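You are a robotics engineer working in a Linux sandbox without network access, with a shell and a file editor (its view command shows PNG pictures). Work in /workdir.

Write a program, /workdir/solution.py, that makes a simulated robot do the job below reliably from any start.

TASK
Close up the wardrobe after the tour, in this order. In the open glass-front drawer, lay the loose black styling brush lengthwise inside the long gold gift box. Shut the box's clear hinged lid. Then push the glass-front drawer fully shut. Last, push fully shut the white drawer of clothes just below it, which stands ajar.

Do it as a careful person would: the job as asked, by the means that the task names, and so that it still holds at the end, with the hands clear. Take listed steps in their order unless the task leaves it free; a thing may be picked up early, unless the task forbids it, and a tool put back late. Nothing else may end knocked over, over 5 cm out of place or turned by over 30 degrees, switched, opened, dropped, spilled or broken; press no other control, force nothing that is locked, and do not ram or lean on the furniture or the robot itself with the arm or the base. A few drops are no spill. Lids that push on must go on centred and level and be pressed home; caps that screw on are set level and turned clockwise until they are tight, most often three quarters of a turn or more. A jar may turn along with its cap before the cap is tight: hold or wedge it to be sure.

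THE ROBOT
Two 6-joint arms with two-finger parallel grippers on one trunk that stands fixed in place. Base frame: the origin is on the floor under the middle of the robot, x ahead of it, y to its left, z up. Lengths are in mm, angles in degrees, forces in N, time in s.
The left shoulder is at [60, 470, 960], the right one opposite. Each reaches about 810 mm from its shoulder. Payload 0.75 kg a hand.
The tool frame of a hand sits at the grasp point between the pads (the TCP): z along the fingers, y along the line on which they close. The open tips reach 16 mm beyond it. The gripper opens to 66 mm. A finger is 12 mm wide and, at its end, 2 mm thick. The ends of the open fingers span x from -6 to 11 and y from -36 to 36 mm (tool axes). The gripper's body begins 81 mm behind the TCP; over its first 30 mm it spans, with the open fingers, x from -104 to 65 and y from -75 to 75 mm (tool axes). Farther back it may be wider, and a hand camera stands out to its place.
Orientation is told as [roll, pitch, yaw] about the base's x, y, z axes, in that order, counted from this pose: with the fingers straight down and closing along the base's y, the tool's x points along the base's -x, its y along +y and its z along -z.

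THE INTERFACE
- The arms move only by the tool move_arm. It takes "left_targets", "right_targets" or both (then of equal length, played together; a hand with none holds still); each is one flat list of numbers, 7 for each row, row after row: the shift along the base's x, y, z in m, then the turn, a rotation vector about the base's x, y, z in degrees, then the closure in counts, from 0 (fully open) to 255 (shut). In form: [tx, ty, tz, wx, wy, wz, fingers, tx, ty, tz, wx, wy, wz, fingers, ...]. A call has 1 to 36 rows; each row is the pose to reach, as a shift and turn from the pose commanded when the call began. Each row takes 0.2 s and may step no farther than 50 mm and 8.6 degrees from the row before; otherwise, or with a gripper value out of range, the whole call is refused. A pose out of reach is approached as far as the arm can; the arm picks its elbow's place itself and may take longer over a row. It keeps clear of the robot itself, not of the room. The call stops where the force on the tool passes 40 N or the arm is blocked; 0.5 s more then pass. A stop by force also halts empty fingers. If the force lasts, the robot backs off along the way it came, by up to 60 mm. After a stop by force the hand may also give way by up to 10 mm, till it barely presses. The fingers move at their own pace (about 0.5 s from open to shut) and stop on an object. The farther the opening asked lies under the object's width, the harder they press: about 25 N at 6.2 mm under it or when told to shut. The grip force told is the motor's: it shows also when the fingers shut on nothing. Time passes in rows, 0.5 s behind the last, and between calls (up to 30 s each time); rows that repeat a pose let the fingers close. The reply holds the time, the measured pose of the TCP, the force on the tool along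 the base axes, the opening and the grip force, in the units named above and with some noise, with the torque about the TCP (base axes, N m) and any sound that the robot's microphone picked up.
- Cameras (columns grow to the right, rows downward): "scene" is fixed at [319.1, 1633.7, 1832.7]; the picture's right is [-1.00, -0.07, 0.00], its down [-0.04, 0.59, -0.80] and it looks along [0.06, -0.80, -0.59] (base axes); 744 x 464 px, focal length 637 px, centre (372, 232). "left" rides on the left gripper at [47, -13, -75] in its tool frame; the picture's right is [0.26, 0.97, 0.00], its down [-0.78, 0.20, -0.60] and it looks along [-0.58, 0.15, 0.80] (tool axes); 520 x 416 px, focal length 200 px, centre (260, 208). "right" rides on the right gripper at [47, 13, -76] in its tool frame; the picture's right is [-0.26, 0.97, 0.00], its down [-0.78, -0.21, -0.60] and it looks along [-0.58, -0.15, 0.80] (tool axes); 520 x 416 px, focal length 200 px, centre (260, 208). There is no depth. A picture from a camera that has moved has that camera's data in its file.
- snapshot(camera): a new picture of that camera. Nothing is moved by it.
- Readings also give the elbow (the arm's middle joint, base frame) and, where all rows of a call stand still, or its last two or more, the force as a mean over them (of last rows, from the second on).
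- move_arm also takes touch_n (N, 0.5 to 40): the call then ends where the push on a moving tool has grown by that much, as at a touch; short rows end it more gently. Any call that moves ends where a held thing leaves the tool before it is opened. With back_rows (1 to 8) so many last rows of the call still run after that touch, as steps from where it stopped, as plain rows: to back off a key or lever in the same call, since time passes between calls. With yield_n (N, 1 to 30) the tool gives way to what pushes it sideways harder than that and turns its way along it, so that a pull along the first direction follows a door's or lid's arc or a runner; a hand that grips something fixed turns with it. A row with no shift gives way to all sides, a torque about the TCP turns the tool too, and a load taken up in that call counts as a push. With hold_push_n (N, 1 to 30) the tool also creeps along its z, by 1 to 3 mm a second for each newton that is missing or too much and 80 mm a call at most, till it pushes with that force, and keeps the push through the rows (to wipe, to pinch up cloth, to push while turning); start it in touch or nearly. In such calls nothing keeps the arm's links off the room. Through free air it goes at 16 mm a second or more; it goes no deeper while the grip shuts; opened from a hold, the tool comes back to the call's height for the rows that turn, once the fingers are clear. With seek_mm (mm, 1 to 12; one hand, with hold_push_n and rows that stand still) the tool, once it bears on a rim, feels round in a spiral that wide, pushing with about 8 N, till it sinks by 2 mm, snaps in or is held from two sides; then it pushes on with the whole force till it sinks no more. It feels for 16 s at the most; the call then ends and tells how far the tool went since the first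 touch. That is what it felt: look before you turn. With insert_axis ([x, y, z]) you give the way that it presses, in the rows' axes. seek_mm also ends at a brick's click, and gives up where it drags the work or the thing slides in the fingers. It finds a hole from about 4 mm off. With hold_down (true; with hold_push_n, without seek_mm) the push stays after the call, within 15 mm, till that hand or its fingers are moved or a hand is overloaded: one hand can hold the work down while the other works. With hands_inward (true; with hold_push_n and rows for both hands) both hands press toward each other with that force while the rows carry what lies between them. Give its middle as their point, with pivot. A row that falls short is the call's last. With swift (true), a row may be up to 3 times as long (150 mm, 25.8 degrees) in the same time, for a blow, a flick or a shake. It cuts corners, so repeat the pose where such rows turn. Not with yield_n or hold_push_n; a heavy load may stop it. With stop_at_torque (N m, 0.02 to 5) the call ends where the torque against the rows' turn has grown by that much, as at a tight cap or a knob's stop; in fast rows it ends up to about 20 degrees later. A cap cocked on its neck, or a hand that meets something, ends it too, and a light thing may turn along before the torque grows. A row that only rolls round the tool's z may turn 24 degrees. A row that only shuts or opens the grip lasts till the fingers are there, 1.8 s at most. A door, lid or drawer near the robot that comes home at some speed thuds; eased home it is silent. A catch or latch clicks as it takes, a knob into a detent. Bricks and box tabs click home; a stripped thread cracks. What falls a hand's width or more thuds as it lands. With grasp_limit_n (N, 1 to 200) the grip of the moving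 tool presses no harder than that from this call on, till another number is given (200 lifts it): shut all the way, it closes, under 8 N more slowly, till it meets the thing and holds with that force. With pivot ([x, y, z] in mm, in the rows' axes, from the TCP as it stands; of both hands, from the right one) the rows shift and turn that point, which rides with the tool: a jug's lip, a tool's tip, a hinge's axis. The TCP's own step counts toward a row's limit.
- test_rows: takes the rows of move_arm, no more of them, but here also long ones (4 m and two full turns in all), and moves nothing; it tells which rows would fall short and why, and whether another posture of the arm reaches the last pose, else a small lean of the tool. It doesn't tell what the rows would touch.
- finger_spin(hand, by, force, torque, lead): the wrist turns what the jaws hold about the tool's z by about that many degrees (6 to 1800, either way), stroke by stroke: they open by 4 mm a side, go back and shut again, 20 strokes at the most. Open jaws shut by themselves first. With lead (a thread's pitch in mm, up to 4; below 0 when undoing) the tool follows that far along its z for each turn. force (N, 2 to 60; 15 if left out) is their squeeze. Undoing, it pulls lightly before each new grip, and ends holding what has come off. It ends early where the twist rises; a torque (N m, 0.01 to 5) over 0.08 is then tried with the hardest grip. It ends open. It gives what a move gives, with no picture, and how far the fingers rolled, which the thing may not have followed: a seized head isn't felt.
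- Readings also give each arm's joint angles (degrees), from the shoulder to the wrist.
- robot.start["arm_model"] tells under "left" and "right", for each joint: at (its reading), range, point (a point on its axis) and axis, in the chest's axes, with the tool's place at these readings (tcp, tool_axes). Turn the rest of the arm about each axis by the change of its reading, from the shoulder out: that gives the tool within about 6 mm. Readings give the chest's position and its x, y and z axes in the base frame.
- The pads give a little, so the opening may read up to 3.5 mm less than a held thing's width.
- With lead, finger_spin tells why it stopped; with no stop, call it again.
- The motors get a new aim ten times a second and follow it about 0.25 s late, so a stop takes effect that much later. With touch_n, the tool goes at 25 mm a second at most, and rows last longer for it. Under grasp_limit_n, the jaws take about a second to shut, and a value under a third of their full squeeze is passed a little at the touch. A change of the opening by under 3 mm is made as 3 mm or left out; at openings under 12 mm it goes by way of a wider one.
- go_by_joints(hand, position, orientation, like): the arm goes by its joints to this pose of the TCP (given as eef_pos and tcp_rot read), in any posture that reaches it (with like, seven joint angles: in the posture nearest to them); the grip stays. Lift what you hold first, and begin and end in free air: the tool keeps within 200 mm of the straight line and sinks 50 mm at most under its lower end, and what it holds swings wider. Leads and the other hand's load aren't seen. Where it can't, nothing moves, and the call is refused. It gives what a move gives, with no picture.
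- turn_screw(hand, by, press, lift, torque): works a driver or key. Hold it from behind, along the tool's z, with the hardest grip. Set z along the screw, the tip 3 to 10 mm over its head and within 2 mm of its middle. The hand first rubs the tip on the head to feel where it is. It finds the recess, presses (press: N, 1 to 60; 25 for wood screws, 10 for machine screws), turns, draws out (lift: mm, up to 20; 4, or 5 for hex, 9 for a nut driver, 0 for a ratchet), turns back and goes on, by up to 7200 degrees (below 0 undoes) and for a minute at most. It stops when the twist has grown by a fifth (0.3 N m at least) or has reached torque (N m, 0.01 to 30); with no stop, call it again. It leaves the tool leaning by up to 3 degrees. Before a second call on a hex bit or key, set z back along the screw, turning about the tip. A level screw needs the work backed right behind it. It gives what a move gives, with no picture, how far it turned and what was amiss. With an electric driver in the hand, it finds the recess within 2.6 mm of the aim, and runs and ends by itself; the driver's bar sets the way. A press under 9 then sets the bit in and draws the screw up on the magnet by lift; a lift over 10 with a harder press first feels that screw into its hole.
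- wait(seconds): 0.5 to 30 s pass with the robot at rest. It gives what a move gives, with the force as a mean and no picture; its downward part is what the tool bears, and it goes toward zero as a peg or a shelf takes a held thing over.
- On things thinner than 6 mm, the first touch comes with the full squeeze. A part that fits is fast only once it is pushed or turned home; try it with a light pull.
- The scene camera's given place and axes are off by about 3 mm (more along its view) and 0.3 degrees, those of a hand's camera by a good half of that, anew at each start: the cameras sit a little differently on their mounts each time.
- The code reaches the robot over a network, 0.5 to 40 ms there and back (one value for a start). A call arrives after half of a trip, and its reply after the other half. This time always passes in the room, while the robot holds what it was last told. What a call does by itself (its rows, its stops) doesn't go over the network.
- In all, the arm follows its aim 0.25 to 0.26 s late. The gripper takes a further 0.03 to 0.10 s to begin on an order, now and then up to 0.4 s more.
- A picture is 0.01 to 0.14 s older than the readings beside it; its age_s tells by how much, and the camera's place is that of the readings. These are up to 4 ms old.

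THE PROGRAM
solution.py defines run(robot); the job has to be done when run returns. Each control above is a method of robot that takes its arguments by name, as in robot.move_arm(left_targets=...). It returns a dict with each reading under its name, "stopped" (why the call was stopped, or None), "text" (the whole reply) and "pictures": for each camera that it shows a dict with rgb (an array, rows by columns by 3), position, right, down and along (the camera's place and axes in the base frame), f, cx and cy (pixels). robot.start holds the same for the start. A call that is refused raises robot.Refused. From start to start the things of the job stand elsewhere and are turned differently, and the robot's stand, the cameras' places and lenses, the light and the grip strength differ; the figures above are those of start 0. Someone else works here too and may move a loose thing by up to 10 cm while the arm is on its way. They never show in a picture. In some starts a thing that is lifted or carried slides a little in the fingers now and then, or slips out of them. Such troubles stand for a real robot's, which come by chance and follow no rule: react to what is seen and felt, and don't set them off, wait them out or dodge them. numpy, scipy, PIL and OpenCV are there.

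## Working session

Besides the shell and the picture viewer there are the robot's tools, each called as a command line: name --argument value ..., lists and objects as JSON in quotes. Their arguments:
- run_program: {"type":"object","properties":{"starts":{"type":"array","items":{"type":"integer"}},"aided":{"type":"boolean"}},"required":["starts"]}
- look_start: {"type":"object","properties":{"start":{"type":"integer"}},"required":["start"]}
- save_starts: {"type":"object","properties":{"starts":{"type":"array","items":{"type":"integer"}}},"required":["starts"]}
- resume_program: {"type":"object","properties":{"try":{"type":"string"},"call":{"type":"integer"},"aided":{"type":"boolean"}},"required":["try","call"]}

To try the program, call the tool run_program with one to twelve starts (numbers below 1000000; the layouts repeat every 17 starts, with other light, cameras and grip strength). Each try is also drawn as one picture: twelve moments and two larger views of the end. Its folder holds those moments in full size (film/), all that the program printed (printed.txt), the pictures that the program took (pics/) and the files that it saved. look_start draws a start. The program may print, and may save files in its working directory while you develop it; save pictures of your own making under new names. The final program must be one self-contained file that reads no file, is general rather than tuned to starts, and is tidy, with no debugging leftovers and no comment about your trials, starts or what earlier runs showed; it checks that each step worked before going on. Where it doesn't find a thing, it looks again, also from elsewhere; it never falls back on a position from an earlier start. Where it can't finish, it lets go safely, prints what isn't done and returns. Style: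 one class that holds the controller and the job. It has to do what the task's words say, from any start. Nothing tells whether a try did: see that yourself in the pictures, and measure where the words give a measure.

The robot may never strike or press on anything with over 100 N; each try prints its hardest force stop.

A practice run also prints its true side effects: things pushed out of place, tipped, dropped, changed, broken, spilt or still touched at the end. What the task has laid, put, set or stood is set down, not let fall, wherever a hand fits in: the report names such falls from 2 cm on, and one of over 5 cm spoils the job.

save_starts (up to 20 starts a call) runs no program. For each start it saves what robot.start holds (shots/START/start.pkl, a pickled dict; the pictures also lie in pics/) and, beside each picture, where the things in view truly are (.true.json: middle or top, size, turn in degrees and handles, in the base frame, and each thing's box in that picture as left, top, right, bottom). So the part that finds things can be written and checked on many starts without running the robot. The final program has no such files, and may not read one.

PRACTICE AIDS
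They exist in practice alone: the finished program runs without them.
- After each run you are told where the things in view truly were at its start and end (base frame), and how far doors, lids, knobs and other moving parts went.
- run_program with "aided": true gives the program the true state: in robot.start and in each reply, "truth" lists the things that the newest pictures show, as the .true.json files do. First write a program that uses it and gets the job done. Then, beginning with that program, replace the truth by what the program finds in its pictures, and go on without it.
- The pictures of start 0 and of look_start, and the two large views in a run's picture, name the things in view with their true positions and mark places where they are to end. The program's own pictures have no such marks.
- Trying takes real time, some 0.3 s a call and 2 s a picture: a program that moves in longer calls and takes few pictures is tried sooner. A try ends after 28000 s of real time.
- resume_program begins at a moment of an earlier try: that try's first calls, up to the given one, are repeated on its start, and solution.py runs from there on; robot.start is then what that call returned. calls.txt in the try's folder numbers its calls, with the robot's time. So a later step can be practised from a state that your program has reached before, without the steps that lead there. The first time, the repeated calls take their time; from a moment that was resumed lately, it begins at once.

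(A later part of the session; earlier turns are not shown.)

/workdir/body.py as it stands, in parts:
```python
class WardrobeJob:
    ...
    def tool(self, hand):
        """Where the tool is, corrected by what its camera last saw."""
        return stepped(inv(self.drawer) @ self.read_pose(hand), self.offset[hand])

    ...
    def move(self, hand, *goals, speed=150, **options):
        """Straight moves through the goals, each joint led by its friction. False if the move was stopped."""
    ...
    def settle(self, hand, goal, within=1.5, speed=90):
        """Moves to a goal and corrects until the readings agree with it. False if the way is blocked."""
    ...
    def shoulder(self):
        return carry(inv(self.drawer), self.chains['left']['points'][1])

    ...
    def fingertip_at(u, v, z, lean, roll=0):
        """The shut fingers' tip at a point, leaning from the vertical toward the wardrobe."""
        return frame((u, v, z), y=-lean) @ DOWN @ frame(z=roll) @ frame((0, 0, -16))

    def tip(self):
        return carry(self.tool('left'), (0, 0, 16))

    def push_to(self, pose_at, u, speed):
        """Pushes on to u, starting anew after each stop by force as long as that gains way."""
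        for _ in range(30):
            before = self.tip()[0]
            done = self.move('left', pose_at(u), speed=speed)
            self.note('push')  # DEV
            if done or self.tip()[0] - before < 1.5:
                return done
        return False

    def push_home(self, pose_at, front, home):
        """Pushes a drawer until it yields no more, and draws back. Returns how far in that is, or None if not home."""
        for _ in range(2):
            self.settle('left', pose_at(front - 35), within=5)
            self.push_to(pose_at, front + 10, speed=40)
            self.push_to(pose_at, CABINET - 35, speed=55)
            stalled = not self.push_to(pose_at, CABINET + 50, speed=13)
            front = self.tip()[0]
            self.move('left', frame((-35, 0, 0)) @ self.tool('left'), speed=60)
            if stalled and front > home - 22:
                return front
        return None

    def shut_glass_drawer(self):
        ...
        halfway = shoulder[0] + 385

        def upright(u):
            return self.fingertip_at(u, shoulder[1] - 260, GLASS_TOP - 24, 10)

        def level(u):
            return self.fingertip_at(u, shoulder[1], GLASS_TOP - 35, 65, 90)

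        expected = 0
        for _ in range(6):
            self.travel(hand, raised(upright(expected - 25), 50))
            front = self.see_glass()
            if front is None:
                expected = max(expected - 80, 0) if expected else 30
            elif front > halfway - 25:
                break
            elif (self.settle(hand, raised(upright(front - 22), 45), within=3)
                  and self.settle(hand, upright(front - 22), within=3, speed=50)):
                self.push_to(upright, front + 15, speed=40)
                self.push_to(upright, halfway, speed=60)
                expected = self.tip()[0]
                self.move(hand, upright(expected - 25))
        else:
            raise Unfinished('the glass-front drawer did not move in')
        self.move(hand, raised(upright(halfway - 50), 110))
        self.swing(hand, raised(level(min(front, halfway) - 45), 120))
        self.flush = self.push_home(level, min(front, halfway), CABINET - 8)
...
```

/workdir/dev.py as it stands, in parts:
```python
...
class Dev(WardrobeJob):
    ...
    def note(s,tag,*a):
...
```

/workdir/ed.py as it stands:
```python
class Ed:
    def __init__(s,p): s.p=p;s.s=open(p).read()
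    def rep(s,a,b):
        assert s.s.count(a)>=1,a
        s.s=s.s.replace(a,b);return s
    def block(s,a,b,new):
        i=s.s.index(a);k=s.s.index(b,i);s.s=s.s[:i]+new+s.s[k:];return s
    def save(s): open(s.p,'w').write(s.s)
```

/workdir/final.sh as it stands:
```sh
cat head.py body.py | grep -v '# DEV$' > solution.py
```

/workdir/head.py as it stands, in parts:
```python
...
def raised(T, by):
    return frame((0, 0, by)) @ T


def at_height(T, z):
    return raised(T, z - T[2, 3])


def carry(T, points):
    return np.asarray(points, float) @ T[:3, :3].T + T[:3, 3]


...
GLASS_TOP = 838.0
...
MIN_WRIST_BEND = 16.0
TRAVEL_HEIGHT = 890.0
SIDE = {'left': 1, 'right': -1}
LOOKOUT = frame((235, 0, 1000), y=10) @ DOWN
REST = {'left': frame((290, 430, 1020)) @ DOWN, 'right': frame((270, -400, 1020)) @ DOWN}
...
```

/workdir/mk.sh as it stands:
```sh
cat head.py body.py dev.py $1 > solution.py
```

```bash
cd /workdir && python - <<'E'
from ed import Ed
e=Ed('body.py')
e.block("    def push_to(self","    def push_home(self",'''    def push_to(self, pose_at, u, speed):
        """Pushes on to u, starting anew, level and firmly, after each stop by force as long as that gains way."""
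        goal = pose_at(u)
        lowest = goal[2, 3] - 25
        for _ in range(40):
            before = self.tip()[0]
            done = self.move('left', goal, speed=speed)
            self.note('push')  # DEV
            if done or self.tip()[0] - before < 1.2:
                return done
            goal, speed = at_height(goal, max(self.tool('left')[2, 3], lowest)), max(speed, 22)
        return False

''')
e.rep("""        def upright(u):
            return self.fingertip_at(u, shoulder[1] - 260, GLASS_TOP - 24, 10)
""","""        def upright(u):
            v = shoulder[1] - 260
            ahead = carry(self.drawer, (u, v, 0))[0] - TRUNK_CLEAR
            return self.fingertip_at(u, v, GLASS_TOP - 24, np.clip(ahead / 1.5, -8, 10))
""")
e.rep("""            elif (self.settle(hand, raised(upright(front - 22), 45), within=3)
                  and self.settle(hand, upright(front - 22), within=3, speed=50)):
""","""            elif (self.settle(hand, raised(upright(front - gap), 45), within=3)
                  and self.settle(hand, upright(front - gap), within=3, speed=50)):
""")
e.rep("""        expected = 0
        for _ in range(6):
""","""        expected = 0
        for gap in (22, 16, 12, 22, 16, 12):
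""")
e.save()
Ed('head.py').rep("TRAVEL_HEIGHT = 890.0\n","TRAVEL_HEIGHT = 890.0\nTRUNK_CLEAR = 190.0  # x in the base frame from which a low hand may lean toward the trunk\n").save()
E
sh mk.sh; grep -h -m1 GLASS runs/074*/log.txt | cut -c1-40 | tr '\n' ';'
```

```text
GLASS [-10.9, -205.0, 5.0] 0.077 tip [-2;GLASS [-0.5, 25.9, 1.0] 0.064 tip [-26.0;GLASS [-9.7, -64.1, 4.0] 0.053 tip [-26.;GLASS [-10.5, -39.6, -1.0] 0.044 tip [-2;GLASS [-0.6, -294.2, 0.0] 0.069 tip [-26;GLASS [-7.5, -12.1, 1.0] 0.044 tip [-24.;GLASS [0.3, 28.6, 3.0] 0.061 tip [-26.0,;GLASS [-4.8, 13.5, -2.0] 0.045 tip [-26.;GLASS [1.4, -100.3, -2.0] 0.074 tip [-26;GLASS [-13.1, 31.9, 3.0] 0.064 tip [-27.;GLASS [-10.1, 6.4, -2.0] 0.046 tip [-24.;GLASS [-7.6, -6.6, 1.0] 0.045 tip [-26.0;
```

run_program --starts '[1017,1019]' --aided true

```text
start 1017: the program ran to its end; ended at 168 s after 138 calls; force stops 4, the hardest at 46 N; side effects: none; picture: runs/077_start1017/film.png
truly, at the start (base frame, mm): styling brush middle [337.0, 179.0, 705.0], turned -102.0 degrees; gift box middle [288.0, -149.0, 717.0], turned -89.0 degrees; gift box lid middle [351.0, -150.0, 794.0], turned to 110.0 degrees (shut 0.0, open 130.0); glass-front drawer middle [504.0, 187.0, 709.0], slid to 360.0 (shut 0.0, open 420.0); battery case middle [463.0, 51.0, 728.0], turned -88.0 degrees; mascara tube middle [289.0, -21.0, 694.0], turned -88.0 degrees; microphone case middle [505.0, 397.0, 781.0], turned -85.0 degrees; headphones middle [550.0, -158.0, 722.0], turned -89.0 degrees; camera middle [628.0, 88.0, 730.0], turned -79.0 degrees; memory card case middle [379.0, 465.0, 708.0], turned -89.0 degrees
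truly, at the end (base frame, mm): styling brush middle [679.0, -144.0, 725.0], turned -89.0 degrees; gift box middle [678.0, -145.0, 717.0], turned -89.0 degrees; gift box lid middle [677.0, -147.0, 749.0], turned to -0.0 degrees (shut 0.0, open 130.0); glass-front drawer middle [864.0, 190.0, 709.0], slid to 0.0 (shut 0.0, open 420.0); sweater drawer middle [826.0, 190.0, 523.0], slid to 0.0 (shut 0.0, open 420.0); filter wallet middle [644.0, 561.0, 689.0], turned -89.0 degrees; power bank middle [742.0, 606.0, 728.0], turned -89.0 degrees; rolled socks middle [766.0, 349.0, 905.0], turned -67.0 degrees; rolled socks middle [767.0, 239.0, 905.0], turned -60.0 degrees; striped top middle [823.0, 397.0, 595.0], its own corners (two of the hem, then the upper outer ends) [[594.0, 634.0, 583.0], [601.0, 143.0, 607.0], [1040.0, 232.0, 586.0], [1035.0, 564.0, 587.0]], the middle of its top edge [1018.0, 398.0, 586.0], 90% lying open; microphone case middle [865.0, 400.0, 781.0], turned -85.0 degrees
truly, parts that move: gift box lid turns from 0 (shut) to 130 (open) degrees: 110 at the start, -0 to 130 on the way, -0 at the end; glass-front drawer slides from 0 (shut) to 420 (open) mm: 360 at the start, -0 to 360 on the way, 0 at the end; sock drawer slides from 0 (shut) to 420 (open) mm: 0 at the start, 0 to 0 on the way, 0 at the end; sweater drawer slides from 0 (shut) to 420 (open) mm: 90 at the start, -0 to 90 on the way, 0 at the end

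start 1019: the program ran to its end; ended at 218 s after 212 calls; force stops 43, the hardest at 40 N; side effects: none; picture: runs/077_start1019/film.png
truly, at the start (base frame, mm): styling brush middle [367.0, 327.0, 705.0], turned -108.0 degrees; gift box middle [373.0, -63.0, 717.0], turned -84.0 degrees; gift box lid middle [436.0, -58.0, 794.0], turned to 110.0 degrees (shut 0.0, open 130.0); glass-front drawer middle [558.0, 291.0, 709.0], slid to 360.0 (shut 0.0, open 420.0); mascara tube middle [363.0, 64.0, 694.0], turned -83.0 degrees; rolled socks middle [705.0, 356.0, 905.0], turned -83.0 degrees; microphone case middle [539.0, 500.0, 781.0], turned -80.0 degrees; headphones middle [635.0, -48.0, 722.0], turned -84.0 degrees; rolled socks middle [694.0, 466.0, 905.0], turned -90.0 degrees; battery case middle [530.0, 153.0, 728.0], turned -83.0 degrees; rolled belt middle [733.0, 178.0, 899.0], turned -84.0 degrees; rolled socks middle [683.0, 575.0, 905.0], turned -97.0 degrees; memory card case middle [408.0, 557.0, 708.0], turned -84.0 degrees; ring light case middle [608.0, 512.0, 723.0], turned -84.0 degrees
truly, at the end (base frame, mm): styling brush middle [753.0, -21.0, 725.0], turned -88.0 degrees; gift box middle [754.0, -24.0, 717.0], turned -89.0 degrees; gift box lid middle [754.0, -25.0, 749.0], turned to -0.0 degrees (shut 0.0, open 130.0); glass-front drawer middle [916.0, 328.0, 709.0], slid to 0.0 (shut 0.0, open 420.0); sweater drawer middle [878.0, 324.0, 523.0], slid to 0.0 (shut 0.0, open 420.0); rolled socks middle [683.0, 575.0, 905.0], turned -97.0 degrees; rolled socks middle [694.0, 466.0, 905.0], turned -90.0 degrees; rolled socks middle [705.0, 356.0, 905.0], turned -83.0 degrees; filter wallet middle [663.0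, 677.0, 689.0], turned -84.0 degrees; power bank middle [756.0, 731.0, 728.0], turned -84.0 degrees; rolled belt middle [733.0, 178.0, 899.0], turned -84.0 degrees; striped top middle [855.0, 530.0, 595.0], its own corners (two of the hem, then the upper outer ends) [[606.0, 745.0, 583.0], [658.0, 256.0, 607.0], [1087.0, 385.0, 586.0], [1051.0, 716.0, 587.0]], the middle of its top edge [1050.0, 549.0, 586.0], 90% lying open; microphone case middle [897.0, 537.0, 781.0], turned -80.0 degrees; sock drawer middle [878.0, 324.0, 912.0], slid to 0.0 (shut 0.0, open 420.0)
truly, parts that move: gift box lid turns from 0 (shut) to 130 (open) degrees: 110 at the start, -0 to 130 on the way, -0 at the end; glass-front drawer slides from 0 (shut) to 420 (open) mm: 360 at the start, -0 to 360 on the way, 0 at the end; sock drawer slides from 0 (shut) to 420 (open) mm: 0 at the start, 0 to 0 on the way, 0 at the end; sweater drawer slides from 0 (shut) to 420 (open) mm: 90 at the start, -0 to 90 on the way, 0 at the end; loungewear drawer slides from 0 (shut) to 420 (open) mm: 0 at the start, 0 to 0 on the way, 0 at the end
```

```bash
cd /workdir; sed -n '/GLASS/,$p' runs/077_start1017/log.txt | head -6 | sed 's/, / /g' | cut -c1-190; echo; sed -n '/GLASS/,$p' runs/077_start1019/log.txt | grep '> push' | sed -E 's/.*push [0-9.]+ \[([-0-9.]+), [-0-9.]+, ([0-9]+).*glass ([-0-9.]+) low.*/u\1 z\2 g\3 |/' | tr '\n' ' '
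```

```text
GLASS [-3.5 32.1 1.0] 0.079 tip [-26.0 33.0 864.0] now 360.0
  > push 127.9 [-0.6 32.1 829.6] F [-17.1 7.6 12.3] w 0.0 q [6 -13 39] glass 351.5 low None
  > push 132.3 [225.9 32.9 829.7] F [-31.6 18.2 15.0] w 0.0 q [27 -8 47] glass 126.2 low 90.0
GLASS [229.7 31.8 1.0] 0.061 tip [204.0 33.0 865.0] now 126.2
  > push 142.3 [218.3 291.2 806.0] F [-27.6 0.7 4.3] w 0.0 q [30 0 -66] glass 124.9 low 90.0
  > push 144.7 [308.1 291.6 799.5] F [-30.5 -1.4 13.8] w 0.0 q [33 0 -49] glass 35.5 low 90.0

u-2.7 z828 g354.4 | u-2.1 z828 g353.8 | u1.0 z826 g345.7 | u9.1 z825 g338.4 | u16.1 z824 g331.6 | u21.2 z821 g324.4 | u28.4 z821 g318.6 | u33.7 z818 g308.5 | u42.5 z816 g300.8 | u49.9 z814 g292.8 | u57.2 z811 g282.9 | u66.1 z810 g275.1 | u73.7 z808 g265.1 | u82.3 z808 g261.7 | u85.5 z808 g258.4 | u89.1 z807 g253.0 | u94.2 z805 g245.5 | u99.8 z803 g241.3 | u104.2 z802 g235.8 | u109.8 z799 g227.5 | u116.7 z798 g222.2 | u121.9 z798 g219.5 | u124.7 z796 g214.1 | u130.3 z794 g207.3 | u136.8 z795 g203.7 | u141.1 z794 g199.4 | u144.5 z793 g195.2 | u149.2 z790 g189.3 | u155.3 z789 g183.9 | u161.9 z791 g177.2 | u168.3 z793 g174.6 | u172.1 z807 g174.0 | u310.7 z802 g35.5 | u313.9 z802 g32.1 | u317.0 z797 g28.9 | u322.4 z792 g23.2 | u325.8 z787 g19.5 | u329.0 z782 g16.8 | u332.1 z777 g13.7 | u335.0 z773 g10.8 | u339.0 z770 g6.8 | u343.2 z766 g2.4 | u345.6 z763 g0.6 | u346.1 z760 g-0.0 | u263.8 z610 g0.0 | u314.4 z613 g0.0 | u345.5 z604 g0.0 | u345.2 z592 g0.0 | 
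```

```bash
cd /workdir && cp body.py body_v8.py && cp head.py head_v8.py && sh final.sh && cp solution.py final_v3.py && awk 'length>120' solution.py; python -c "import ast;ast.parse(open('solution.py').read())"; grep -cE 'note\(|DEV|dbg|truth|pickle|open\(' solution.py
```

```text
0
```

run_program --starts '[1020,1021,1022,1023,1024,1025,1026,1033,1034,1036]'

```text
start 1020: the program ran to its end; ended at 145 s after 109 calls; force stops 20, the hardest at 56 N; side effects: none; picture: runs/078_start1020/film.png
truly, at the start (base frame, mm): styling brush middle [409.0, 519.0, 705.0], turned -105.0 degrees; gift box middle [347.0, 149.0, 717.0], turned -95.0 degrees; gift box lid middle [410.0, 142.0, 794.0], turned to 110.0 degrees (shut 0.0, open 130.0); glass-front drawer middle [596.0, 461.0, 709.0], slid to 360.0 (shut 0.0, open 420.0); sweater drawer middle [827.0, 440.0, 523.0], slid to 90.0 (shut 0.0, open 420.0); mascara tube middle [361.0, 276.0, 694.0], turned -94.0 degrees; battery case middle [542.0, 330.0, 728.0], turned -94.0 degrees; headphones middle [607.0, 114.0, 722.0], turned -95.0 degrees
truly, at the end (base frame, mm): styling brush middle [724.0, 116.0, 725.0], turned -96.0 degrees; gift box middle [720.0, 116.0, 717.0], turned -96.0 degrees; gift box lid middle [719.0, 115.0, 749.0], turned to -0.0 degrees (shut 0.0, open 130.0); glass-front drawer middle [955.0, 428.0, 709.0], slid to -0.0 (shut 0.0, open 420.0); sweater drawer middle [916.0, 432.0, 523.0], slid to 0.0 (shut 0.0, open 420.0); mascara tube middle [719.0, 243.0, 694.0], turned -94.0 degrees; rolled socks middle [862.0, 487.0, 905.0], turned -66.0 degrees; rolled leggings middle [747.0, 562.0, 605.0], turned -94.0 degrees; rolled belt middle [876.0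, 304.0, 899.0], turned -85.0 degrees; sock drawer middle [916.0, 432.0, 912.0], slid to 0.0 (shut 0.0, open 420.0); battery case middle [900.0, 298.0, 728.0], turned -94.0 degrees; patterned scarf middle [802.0, 205.0, 613.0], its own corners (two of the hem, then the upper outer ends) [[700.0, 352.0, 629.0], [668.0, 80.0, 627.0], [917.0, 46.0, 610.0], [947.0, 306.0, 603.0]], the middle of its top edge [921.0, 165.0, 609.0], 33% lying open; wristwatch middle [808.0, 110.0, 885.0], turned -5.0 degrees; shoe wax lid middle [670.0, -510.0, 867.0], turned -95.0 degrees; tin of shoe wax middle [670.0, -510.0, 860.0], turned -95.0 degrees
truly, parts that move: gift box lid turns from 0 (shut) to 130 (open) degrees: 110 at the start, -0 to 130 on the way, -0 at the end; glass-front drawer slides from 0 (shut) to 420 (open) mm: 360 at the start, -0 to 360.1 on the way, -0 at the end; sweater drawer slides from 0 (shut) to 420 (open) mm: 90 at the start, -0 to 90 on the way, 0 at the end; sock drawer slides from 0 (shut) to 420 (open) mm: 0 at the start, 0 to 0 on the way, 0 at the end

start 1021: the program ran to its end; ended at 168 s after 113 calls; force stops 4, the hardest at 55 N; side effects: none; picture: runs/078_start1021/film.png
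truly, at the start (base frame, mm): styling brush middle [316.0, 295.0, 705.0], turned -104.0 degrees; gift box middle [340.0, -89.0, 717.0], turned -85.0 degrees; gift box lid middle [403.0, -84.0, 794.0], turned to 110.0 degrees (shut 0.0, open 130.0); glass-front drawer middle [529.0, 263.0, 709.0], slid to 360.0 (shut 0.0, open 420.0); battery case middle [499.0, 125.0, 728.0], turned -84.0 degrees; mascara tube middle [331.0, 39.0, 694.0], turned -84.0 degrees; microphone case middle [513.0, 473.0, 781.0], turned -81.0 degrees; headphones middle [602.0, -76.0, 722.0], turned -85.0 degrees
truly, at the end (base frame, mm): styling brush middle [728.0, -53.0, 725.0], turned -86.0 degrees; gift box middle [724.0, -54.0, 717.0], turned -84.0 degrees; gift box lid middle [724.0, -55.0, 749.0], turned to -0.0 degrees (shut 0.0, open 130.0); glass-front drawer middle [887.0, 296.0, 709.0], slid to 0.0 (shut 0.0, open 420.0); sweater drawer middle [849.0, 292.0, 523.0], slid to 0.0 (shut 0.0, open 420.0); filter wallet middle [638.0, 648.0, 689.0], turned -85.0 degrees; rolled socks middle [766.0, 556.0, 905.0], turned -70.0 degrees; rolled socks middle [776.0, 447.0, 905.0], turned -63.0 degrees; memory card case middle [740.0, 564.0, 708.0], turned -85.0 degrees; rolled socks middle [786.0, 337.0, 905.0], turned -56.0 degrees; power bank middle [732.0, 701.0, 728.0], turned -85.0 degrees; striped top middle [829.0, 499.0, 595.0], its own corners (two of the hem, then the upper outer ends) [[582.0, 716.0, 583.0], [629.0, 227.0, 607.0], [1059.0, 352.0, 586.0], [1027.0, 683.0, 586.0]], the middle of its top edge [1024.0, 516.0, 586.0], 90% lying open; microphone case middle [871.0, 505.0, 781.0], turned -81.0 degrees; folded sweatshirt middle [742.0, 331.0, 561.0], turned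 -85.0 degrees; sock drawer middle [849.0, 292.0, 912.0], slid to 0.0 (shut 0.0, open 420.0)
truly, parts that move: gift box lid turns from 0 (shut) to 130 (open) degrees: 110 at the start, -0 to 130 on the way, -0 at the end; glass-front drawer slides from 0 (shut) to 420 (open) mm: 360 at the start, -0 to 360 on the way, 0 at the end; sock drawer slides from 0 (shut) to 420 (open) mm: 0 at the start, 0 to 0 on the way, 0 at the end; sweater drawer slides from 0 (shut) to 420 (open) mm: 90 at the start, -0 to 90 on the way, 0 at the end

start 1022: the program ran to its end; ended at 183 s after 116 calls; force stops 4, the hardest at 53 N; side effects: none; picture: runs/078_start1022/film.png
truly, at the start (base frame, mm): styling brush middle [335.0, 258.0, 705.0], turned 132.0 degrees; gift box middle [356.0, -124.0, 717.0], turned -85.0 degrees; gift box lid middle [419.0, -119.0, 794.0], turned to 110.0 degrees (shut 0.0, open 130.0); glass-front drawer middle [544.0, 228.0, 709.0], slid to 360.0 (shut 0.0, open 420.0); mascara tube middle [346.0, 3.0, 694.0], turned -84.0 degrees; headphones middle [618.0, -112.0, 722.0], turned -85.0 degrees; battery case middle [514.0, 90.0, 728.0], turned -84.0 degrees; microphone case middle [528.0, 437.0, 781.0], turned -81.0 degrees; memory card case middle [397.0, 496.0, 708.0], turned -85.0 degrees
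truly, at the end (base frame, mm): styling brush middle [740.0, -86.0, 725.0], turned -84.0 degrees; gift box middle [735.0, -87.0, 717.0], turned -83.0 degrees; gift box lid middle [734.0, -88.0, 749.0], turned to -0.0 degrees (shut 0.0, open 130.0); glass-front drawer middle [903.0, 261.0, 709.0], slid to 0.0 (shut 0.0, open 420.0); sweater drawer middle [865.0, 257.0, 523.0], slid to 0.0 (shut 0.0, open 420.0); filter wallet middle [653.0, 613.0, 689.0], turned -85.0 degrees; rolled socks middle [782.0, 521.0, 905.0], turned -70.0 degrees; memory card case middle [756.0, 528.0, 708.0], turned -85.0 degrees; rolled socks middle [772.0, 630.0, 905.0], turned -77.0 degrees; rolled socks middle [792.0, 411.0, 905.0], turned -63.0 degrees; power bank middle [747.0, 665.0, 728.0], turned -85.0 degrees; rolled socks middle [801.0, 302.0, 905.0], turned -56.0 degrees; striped top middle [844.0, 464.0, 595.0], its own corners (two of the hem, then the upper outer ends) [[597.0, 680.0, 583.0], [644.0, 192.0, 607.0], [1075.0, 316.0, 586.0], [1043.0, 648.0, 586.0]], the middle of its top edge [1039.0, 481.0, 586.0], 90% lying open; microphone case middle [886.0, 470.0, 781.0], turned -81.0 degrees
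truly, parts that move: gift box lid turns from 0 (shut) to 130 (open) degrees: 110 at the start, -0 to 130 on the way, -0 at the end; glass-front drawer slides from 0 (shut) to 420 (open) mm: 360 at the start, -0 to 360 on the way, 0 at the end; sock drawer slides from 0 (shut) to 420 (open) mm: 0 at the start, 0 to 0 on the way, 0 at the end; sweater drawer slides from 0 (shut) to 420 (open) mm: 90 at the start, -0 to 90 on the way, 0 at the end

start 1023: the program ran to its end; ended at 189 s after 122 calls; force stops 5, the hardest at 46 N; side effects: none; picture: runs/078_start1023/film.png
truly, at the start (base frame, mm): styling brush middle [359.0, 314.0, 705.0], turned 109.0 degrees; gift box middle [322.0, -130.0, 717.0], turned -88.0 degrees; gift box lid middle [385.0, -129.0, 794.0], turned to 110.0 degrees (shut 0.0, open 130.0); glass-front drawer middle [528.0, 212.0, 709.0], slid to 360.0 (shut 0.0, open 420.0); mascara tube middle [319.0, -2.0, 694.0], turned -87.0 degrees; headphones middle [585.0, -131.0, 722.0], turned -88.0 degrees; battery case middle [491.0, 76.0, 728.0], turned -87.0 degrees
truly, at the end (base frame, mm): styling brush middle [706.0, -113.0, 725.0], turned -88.0 degrees; gift box middle [704.0, -113.0, 717.0], turned -88.0 degrees; gift box lid middle [703.0, -115.0, 749.0], turned to -0.0 degrees (shut 0.0, open 130.0); glass-front drawer middle [887.0, 227.0, 709.0], slid to -0.0 (shut 0.0, open 420.0); sweater drawer middle [849.0, 225.0, 523.0], slid to 0.0 (shut 0.0, open 420.0); filter wallet middle [656.0, 591.0, 689.0], turned -88.0 degrees; striped top middle [839.0, 433.0, 595.0], its own corners (two of the hem, then the upper outer ends) [[604.0, 662.0, 583.0], [626.0, 171.0, 607.0], [1062.0,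 274.0, 586.0], [1047.0, 606.0, 586.0]], the middle of its top edge [1035.0, 440.0, 586.0], 89% lying open; microphone case middle [882.0, 437.0, 781.0], turned -84.0 degrees
truly, parts that move: gift box lid turns from 0 (shut) to 130 (open) degrees: 110 at the start, -0 to 130 on the way, -0 at the end; glass-front drawer slides from 0 (shut) to 420 (open) mm: 360 at the start, -0 to 360 on the way, -0 at the end; sock drawer slides from 0 (shut) to 420 (open) mm: 0 at the start, 0 to 0 on the way, 0 at the end; sweater drawer slides from 0 (shut) to 420 (open) mm: 90 at the start, -0 to 90 on the way, 0 at the end

start 1024: the program ran to its end; ended at 161 s after 97 calls; force stops 4, the hardest at 48 N; side effects: none; picture: runs/078_start1024/film.png
truly, at the start (base frame, mm): styling brush middle [372.0, 362.0, 705.0], turned -79.0 degrees; gift box middle [315.0, -35.0, 717.0], turned -94.0 degrees; gift box lid middle [378.0, -40.0, 794.0], turned to 110.0 degrees (shut 0.0, open 130.0); glass-front drawer middle [556.0, 284.0, 709.0], slid to 360.0 (shut 0.0, open 420.0); mascara tube middle [326.0, 92.0, 694.0], turned -93.0 degrees; microphone case middle [572.0, 493.0, 781.0], turned -90.0 degrees; battery case middle [505.0, 152.0, 728.0], turned -93.0 degrees; headphones middle [576.0, -63.0, 722.0], turned -94.0 degrees
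truly, at the end (base frame, mm): styling brush middle [699.0, -62.0, 725.0], turned 90.0 degrees; gift box middle [696.0, -61.0, 717.0], turned -92.0 degrees; gift box lid middle [695.0, -62.0, 749.0], turned to -0.0 degrees (shut 0.0, open 130.0); glass-front drawer middle [915.0, 260.0, 709.0], slid to -0.0 (shut 0.0, open 420.0); sweater drawer middle [877.0, 263.0, 523.0], slid to 0.0 (shut 0.0, open 420.0); filter wallet middle [723.0, 647.0, 689.0], turned -94.0 degrees; rolled socks middle [821.0, 317.0, 905.0], turned -65.0 degrees; memory card case middle [811.0, 548.0, 708.0], turned -94.0 degrees; power bank middle [824.0, 684.0, 728.0], turned -94.0 degrees; sock drawer middle [877.0, 263.0, 912.0], slid to 0.0 (shut 0.0, open 420.0); striped top middle [889.0, 470.0, 595.0], its own corners (two of the hem, then the upper outer ends) [[678.0, 723.0, 583.0], [649.0, 233.0, 607.0], [1093.0, 289.0, 586.0], [1113.0, 621.0, 587.0]], the middle of its top edge [1084.0, 457.0, 586.0], 90% lying open; rolled belt middle [840.0, 135.0, 899.0], turned -84.0 degrees; mascara tube middle [685.0, 69.0, 694.0], turned -93.0 degrees
truly, parts that move: gift box lid turns from 0 (shut) to 130 (open) degrees: 110 at the start, -0 to 130 on the way, -0 at the end; glass-front drawer slides from 0 (shut) to 420 (open) mm: 360 at the start, -0 to 360 on the way, -0 at the end; sock drawer slides from 0 (shut) to 420 (open) mm: 0 at the start, 0 to 0 on the way, 0 at the end; sweater drawer slides from 0 (shut) to 420 (open) mm: 0 at the start, 0 to 0 on the way, 0 at the end

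start 1025: the program ran to its end; ended at 202 s after 141 calls; force stops 4, the hardest at 44 N; side effects: none; picture: runs/078_start1025/film.png
truly, at the start (base frame, mm): styling brush middle [375.0, 210.0, 705.0], turned -89.0 degrees; gift box middle [329.0, -141.0, 717.0], turned -87.0 degrees; gift box lid middle [392.0, -139.0, 794.0], turned to 110.0 degrees (shut 0.0, open 130.0); glass-front drawer middle [533.0, 203.0, 709.0], slid to 360.0 (shut 0.0, open 420.0); mascara tube middle [325.0, -13.0, 694.0], turned -86.0 degrees; battery case middle [497.0, 66.0, 728.0], turned -86.0 degrees; headphones middle [591.0, -140.0, 722.0], turned -87.0 degrees; rolled belt middle [701.0, 80.0, 899.0], turned -87.0 degrees
truly, at the end (base frame, mm): styling brush middle [716.0, -121.0, 725.0], turned -88.0 degrees; gift box middle [717.0, -122.0, 717.0], turned -88.0 degrees; gift box lid middle [716.0, -124.0, 749.0], turned to -0.0 degrees (shut 0.0, open 130.0); glass-front drawer middle [892.0, 219.0, 709.0], slid to -0.0 (shut 0.0, open 420.0); sweater drawer middle [854.0, 218.0, 523.0], slid to 0.0 (shut 0.0, open 420.0); rolled socks middle [673.0, 479.0, 905.0], turned -100.0 degrees; rolled socks middle [678.0, 370.0, 905.0], turned -93.0 degrees; filter wallet middle [659.0, 582.0, 689.0], turned -87.0 degrees; rolled socks middle [683.0, 260.0, 905.0], turned -86.0 degrees; memory card case middle [757.0, 493.0, 708.0], turned -87.0 degrees; power bank middle [755.0, 630.0, 728.0], turned -87.0 degrees; striped top middle [843.0, 425.0, 595.0], its own corners (two of the hem, then the upper outer ends) [[606.0, 653.0, 583.0], [631.0, 162.0, 607.0], [1065.0, 269.0, 586.0], [1049.0, 600.0, 586.0]], the middle of its top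 edge [1038.0, 433.0, 586.0], 90% lying open; microphone case middle [886.0, 429.0, 781.0], turned -83.0 degrees
truly, parts that move: gift box lid turns from 0 (shut) to 130 (open) degrees: 110 at the start, -0 to 130 on the way, -0 at the end; glass-front drawer slides from 0 (shut) to 420 (open) mm: 360 at the start, -0 to 360 on the way, -0 at the end; sock drawer slides from 0 (shut) to 420 (open) mm: 0 at the start, 0 to 0 on the way, 0 at the end; sweater drawer slides from 0 (shut) to 420 (open) mm: 90 at the start, -0 to 90 on the way, 0 at the end

start 1026: the program ran to its end; ended at 203 s after 127 calls; force stops 4, the hardest at 54 N; side effects: none; picture: runs/078_start1026/film.png
truly, at the start (base frame, mm): styling brush middle [353.0, 288.0, 705.0], turned 67.0 degrees; gift box middle [332.0, -125.0, 717.0], turned -88.0 degrees; gift box lid middle [395.0, -123.0, 794.0], turned to 110.0 degrees (shut 0.0, open 130.0); glass-front drawer middle [538.0, 217.0, 709.0], slid to 360.0 (shut 0.0, open 420.0); mascara tube middle [329.0, 3.0, 694.0], turned -87.0 degrees; headphones middle [594.0, -126.0, 722.0], turned -88.0 degrees; battery case middle [501.0, 81.0, 728.0], turned -87.0 degrees
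truly, at the end (base frame, mm): styling brush middle [725.0, -111.0, 725.0], turned -86.0 degrees; gift box middle [724.0, -109.0, 717.0], turned -86.0 degrees; gift box lid middle [724.0, -111.0, 749.0], turned to -0.0 degrees (shut 0.0, open 130.0); glass-front drawer middle [898.0, 231.0, 709.0], slid to -0.0 (shut 0.0, open 420.0); sweater drawer middle [860.0, 230.0, 523.0], slid to 0.0 (shut 0.0, open 420.0); filter wallet middle [667.0, 596.0, 689.0], turned -88.0 degrees; rolled socks middle [795.0, 387.0, 905.0], turned -66.0 degrees; power bank middle [764.0, 643.0, 728.0], turned -88.0 degrees; rolled socks middle [799.0, 278.0, 905.0], turned -59.0 degrees; striped top middle [850.0, 437.0, 595.0], its own corners (two of the hem, then the upper outer ends) [[615.0, 667.0, 583.0], [636.0, 176.0, 607.0], [1072.0, 278.0, 586.0], [1058.0, 611.0, 586.0]], the middle of its top edge [1045.0, 444.0, 586.0], 90% lying open; microphone case middle [893.0, 441.0, 781.0], turned -84.0 degrees
truly, parts that move: gift box lid turns from 0 (shut) to 130 (open) degrees: 110 at the start, -0 to 130 on the way, -0 at the end; glass-front drawer slides from 0 (shut) to 420 (open) mm: 360 at the start, -0 to 360 on the way, -0 at the end; sock drawer slides from 0 (shut) to 420 (open) mm: 0 at the start, 0 to 0 on the way, 0 at the end; sweater drawer slides from 0 (shut) to 420 (open) mm: 90 at the start, -0 to 90 on the way, 0 at the end

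start 1033: the program ran to its end; ended at 147 s after 107 calls; force stops 5, the hardest at 45 N; side effects: none; picture: runs/078_start1033/film.png
truly, at the start (base frame, mm): styling brush middle [354.0, 492.0, 705.0], turned 125.0 degrees; gift box middle [313.0, 78.0, 717.0], turned -92.0 degrees; gift box lid middle [376.0, 74.0, 794.0], turned to 110.0 degrees (shut 0.0, open 130.0); glass-front drawer middle [545.0, 403.0, 709.0], slid to 360.0 (shut 0.0, open 420.0); sweater drawer middle [776.0, 394.0, 523.0], slid to 90.0 (shut 0.0, open 420.0); shoe wax lid middle [672.0, -562.0, 867.0], turned -92.0 degrees; tin of shoe wax middle [672.0, -562.0, 860.0], turned -92.0 degrees; folded glasses middle [678.0, -683.0, 871.0], turned -92.0 degrees; trainer middle [779.0, -386.0, 907.0], turned 178.0 degrees; battery case middle [498.0, 270.0, 728.0], turned -91.0 degrees; microphone case middle [555.0, 613.0, 781.0], turned -88.0 degrees
truly, at the end (base frame, mm): styling brush middle [694.0, 59.0, 725.0], turned 89.0 degrees; gift box middle [691.0, 63.0, 717.0], turned -92.0 degrees; gift box lid middle [691.0, 61.0, 749.0], turned to -0.0 degrees (shut 0.0, open 130.0); glass-front drawer middle [904.0, 390.0, 709.0], slid to -0.0 (shut 0.0, open 420.0); sweater drawer middle [866.0, 391.0, 523.0], slid to 0.0 (shut 0.0, open 420.0); rolled socks middle [809.0, 443.0, 905.0], turned -63.0 degrees; rolled socks middle [814.0, 553.0, 905.0], turned -70.0 degrees; mascara tube middle [680.0, 192.0, 694.0], turned -91.0 degrees; rolled belt middle [833.0, 262.0, 899.0], turned -82.0 degrees; sock drawer middle [866.0, 391.0, 912.0], slid to 0.0 (shut 0.0, open 420.0); rolled socks middle [818.0, 663.0, 905.0], turned -77.0 degrees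; memory card case middle [793.0, 674.0, 708.0], turned -92.0 degrees; filter wallet middle [702.0, 770.0, 689.0], turned -92.0 degrees; battery case middle [857.0, 256.0, 728.0], turned -91.0 degrees
truly, parts that move: gift box lid turns from 0 (shut) to 130 (open) degrees: 110 at the start, -0 to 130 on the way, -0 at the end; glass-front drawer slides from 0 (shut) to 420 (open) mm: 360 at the start, -0 to 360 on the way, -0 at the end; sweater drawer slides from 0 (shut) to 420 (open) mm: 90 at the start, -0 to 90 on the way, 0 at the end; sock drawer slides from 0 (shut) to 420 (open) mm: 0 at the start, 0 to 0 on the way, 0 at the end; loungewear drawer slides from 0 (shut) to 420 (open) mm: 0 at the start, 0 to 0 on the way, 0 at the end

start 1034: the program ran to its end; ended at 232 s after 160 calls; force stops 4, the hardest at 44 N; side effects: none; picture: runs/078_start1034/film.png
truly, at the start (base frame, mm): styling brush middle [337.0, 179.0, 705.0], turned -102.0 degrees; gift box middle [288.0, -149.0, 717.0], turned -89.0 degrees; gift box lid middle [351.0, -150.0, 794.0], turned to 110.0 degrees (shut 0.0, open 130.0); glass-front drawer middle [504.0, 187.0, 709.0], slid to 360.0 (shut 0.0, open 420.0); rolled socks middle [657.0, 238.0, 905.0], turned -88.0 degrees; microphone case middle [505.0, 397.0, 781.0], turned -85.0 degrees; mascara tube middle [289.0, -21.0, 694.0], turned -88.0 degrees; rolled socks middle [656.0, 348.0, 905.0], turned -95.0 degrees; headphones middle [550.0, -158.0, 722.0], turned -89.0 degrees; battery case middle [463.0, 51.0, 728.0], turned -88.0 degrees; rolled belt middle [668.0, 58.0, 899.0], turned -89.0 degrees; rolled socks middle [655.0, 458.0, 905.0], turned -102.0 degrees; memory card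 case middle [379.0, 465.0, 708.0], turned -89.0 degrees; ring light case middle [575.0, 402.0, 723.0], turned -89.0 degrees; camera middle [628.0, 88.0, 730.0], turned -79.0 degrees; wristwatch middle [750.0, -141.0, 885.0], turned 1.0 degrees
truly, at the end (base frame, mm): styling brush middle [675.0, -146.0, 725.0], turned -90.0 degrees; gift box middle [672.0, -145.0, 717.0], turned -90.0 degrees; gift box lid middle [671.0, -146.0, 749.0], turned to -0.0 degrees (shut 0.0, open 130.0); glass-front drawer middle [864.0, 190.0, 709.0], slid to 0.0 (shut 0.0, open 420.0); sweater drawer middle [826.0, 190.0, 523.0], slid to 0.0 (shut 0.0, open 420.0); rolled socks middle [655.0, 458.0, 905.0], turned -102.0 degrees; rolled socks middle [656.0, 348.0, 905.0], turned -95.0 degrees; filter wallet middle [644.0, 561.0, 689.0], turned -89.0 degrees; rolled socks middle [657.0, 238.0, 905.0], turned -88.0 degrees; memory card case middle [739.0, 469.0, 708.0], turned -89.0 degrees; power bank middle [742.0, 606.0, 728.0], turned -89.0 degrees; striped top middle [822.0, 397.0, 595.0], its own corners (two of the hem, then the upper outer ends) [[594.0, 634.0, 583.0], [601.0, 143.0, 607.0], [1040.0, 232.0, 586.0], [1035.0, 565.0, 587.0]], the middle of its top edge [1018.0, 398.0, 586.0], 90% lying open; microphone case middle [865.0, 400.0, 781.0], turned -85.0 degrees
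truly, parts that move: gift box lid turns from 0 (shut) to 130 (open) degrees: 110 at the start, -0 to 130 on the way, -0 at the end; glass-front drawer slides from 0 (shut) to 420 (open) mm: 360 at the start, -0 to 360 on the way, 0 at the end; sock drawer slides from 0 (shut) to 420 (open) mm: 0 at the start, 0 to 0 on the way, 0 at the end; sweater drawer slides from 0 (shut) to 420 (open) mm: 90 at the start, -0 to 90 on the way, 0 at the end

start 1036: the program ran to its end; ended at 188 s after 121 calls; force stops 20, the hardest at 48 N; side effects: none; picture: runs/078_start1036/film.png
truly, at the start (base frame, mm): styling brush middle [367.0, 327.0, 705.0], turned -108.0 degrees; gift box middle [373.0, -63.0, 717.0], turned -84.0 degrees; gift box lid middle [436.0, -58.0, 794.0], turned to 110.0 degrees (shut 0.0, open 130.0); glass-front drawer middle [558.0, 291.0, 709.0], slid to 360.0 (shut 0.0, open 420.0); mascara tube middle [363.0, 64.0, 694.0], turned -83.0 degrees; headphones middle [635.0, -48.0, 722.0], turned -84.0 degrees; battery case middle [530.0, 153.0, 728.0], turned -83.0 degrees; microphone case middle [539.0, 500.0, 781.0], turned -80.0 degrees
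truly, at the end (base frame, mm): styling brush middle [750.0, -12.0, 725.0], turned -95.0 degrees; gift box middle [751.0, -13.0, 717.0], turned -94.0 degrees; gift box lid middle [750.0, -14.0, 749.0], turned to -0.0 degrees (shut 0.0, open 130.0); glass-front drawer middle [916.0, 328.0, 709.0], slid to -0.0 (shut 0.0, open 420.0); sweater drawer middle [878.0, 324.0, 523.0], slid to 0.0 (shut 0.0, open 420.0); filter wallet middle [663.0, 677.0, 689.0], turned -84.0 degrees; memory card case middle [766.0, 594.0, 708.0], turned -84.0 degrees; power bank middle [756.0, 731.0, 728.0], turned -84.0 degrees; striped top middle [855.0, 530.0, 595.0], its own corners (two of the hem, then the upper outer ends) [[606.0, 745.0, 583.0], [658.0, 256.0, 607.0], [1087.0, 385.0, 586.0], [1051.0, 716.0, 587.0]], the middle of its top edge [1050.0, 549.0, 586.0], 90% lying open; microphone case middle [897.0, 537.0, 781.0], turned -80.0 degrees; sock drawer middle [878.0, 324.0, 912.0], slid to 0.0 (shut 0.0, open 420.0)
truly, parts that move: gift box lid turns from 0 (shut) to 130 (open) degrees: 110 at the start, -0 to 130 on the way, -0 at the end; glass-front drawer slides from 0 (shut) to 420 (open) mm: 360 at the start, -0 to 373.5 on the way, -0 at the end; sock drawer slides from 0 (shut) to 420 (open) mm: 0 at the start, 0 to 0 on the way, 0 at the end; sweater drawer slides from 0 (shut) to 420 (open) mm: 0 at the start, 0 to 0 on the way, 0 at the end
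```

```bash
cd /workdir && cmp solution.py final_v3.py && echo same && wc solution.py && python -m py_compile solution.py && ls runs | tail -12 && for d in runs/078_*; do echo "== $d"; cat $d/printed.txt | head -20; done; ls runs/078_start1036
```

```text
same
 1267  7897 63794 solution.py
077_start1017
077_start1019
078_start1020
078_start1021
078_start1022
078_start1023
078_start1024
078_start1025
078_start1026
078_start1033
078_start1034
078_start1036
== runs/078_start1020
== runs/078_start1021
== runs/078_start1022
== runs/078_start1023
== runs/078_start1024
== runs/078_start1025
== runs/078_start1026
== runs/078_start1033
== runs/078_start1034
== runs/078_start1036
calls.txt
film
film.png
pics
printed.txt
solution.py
```

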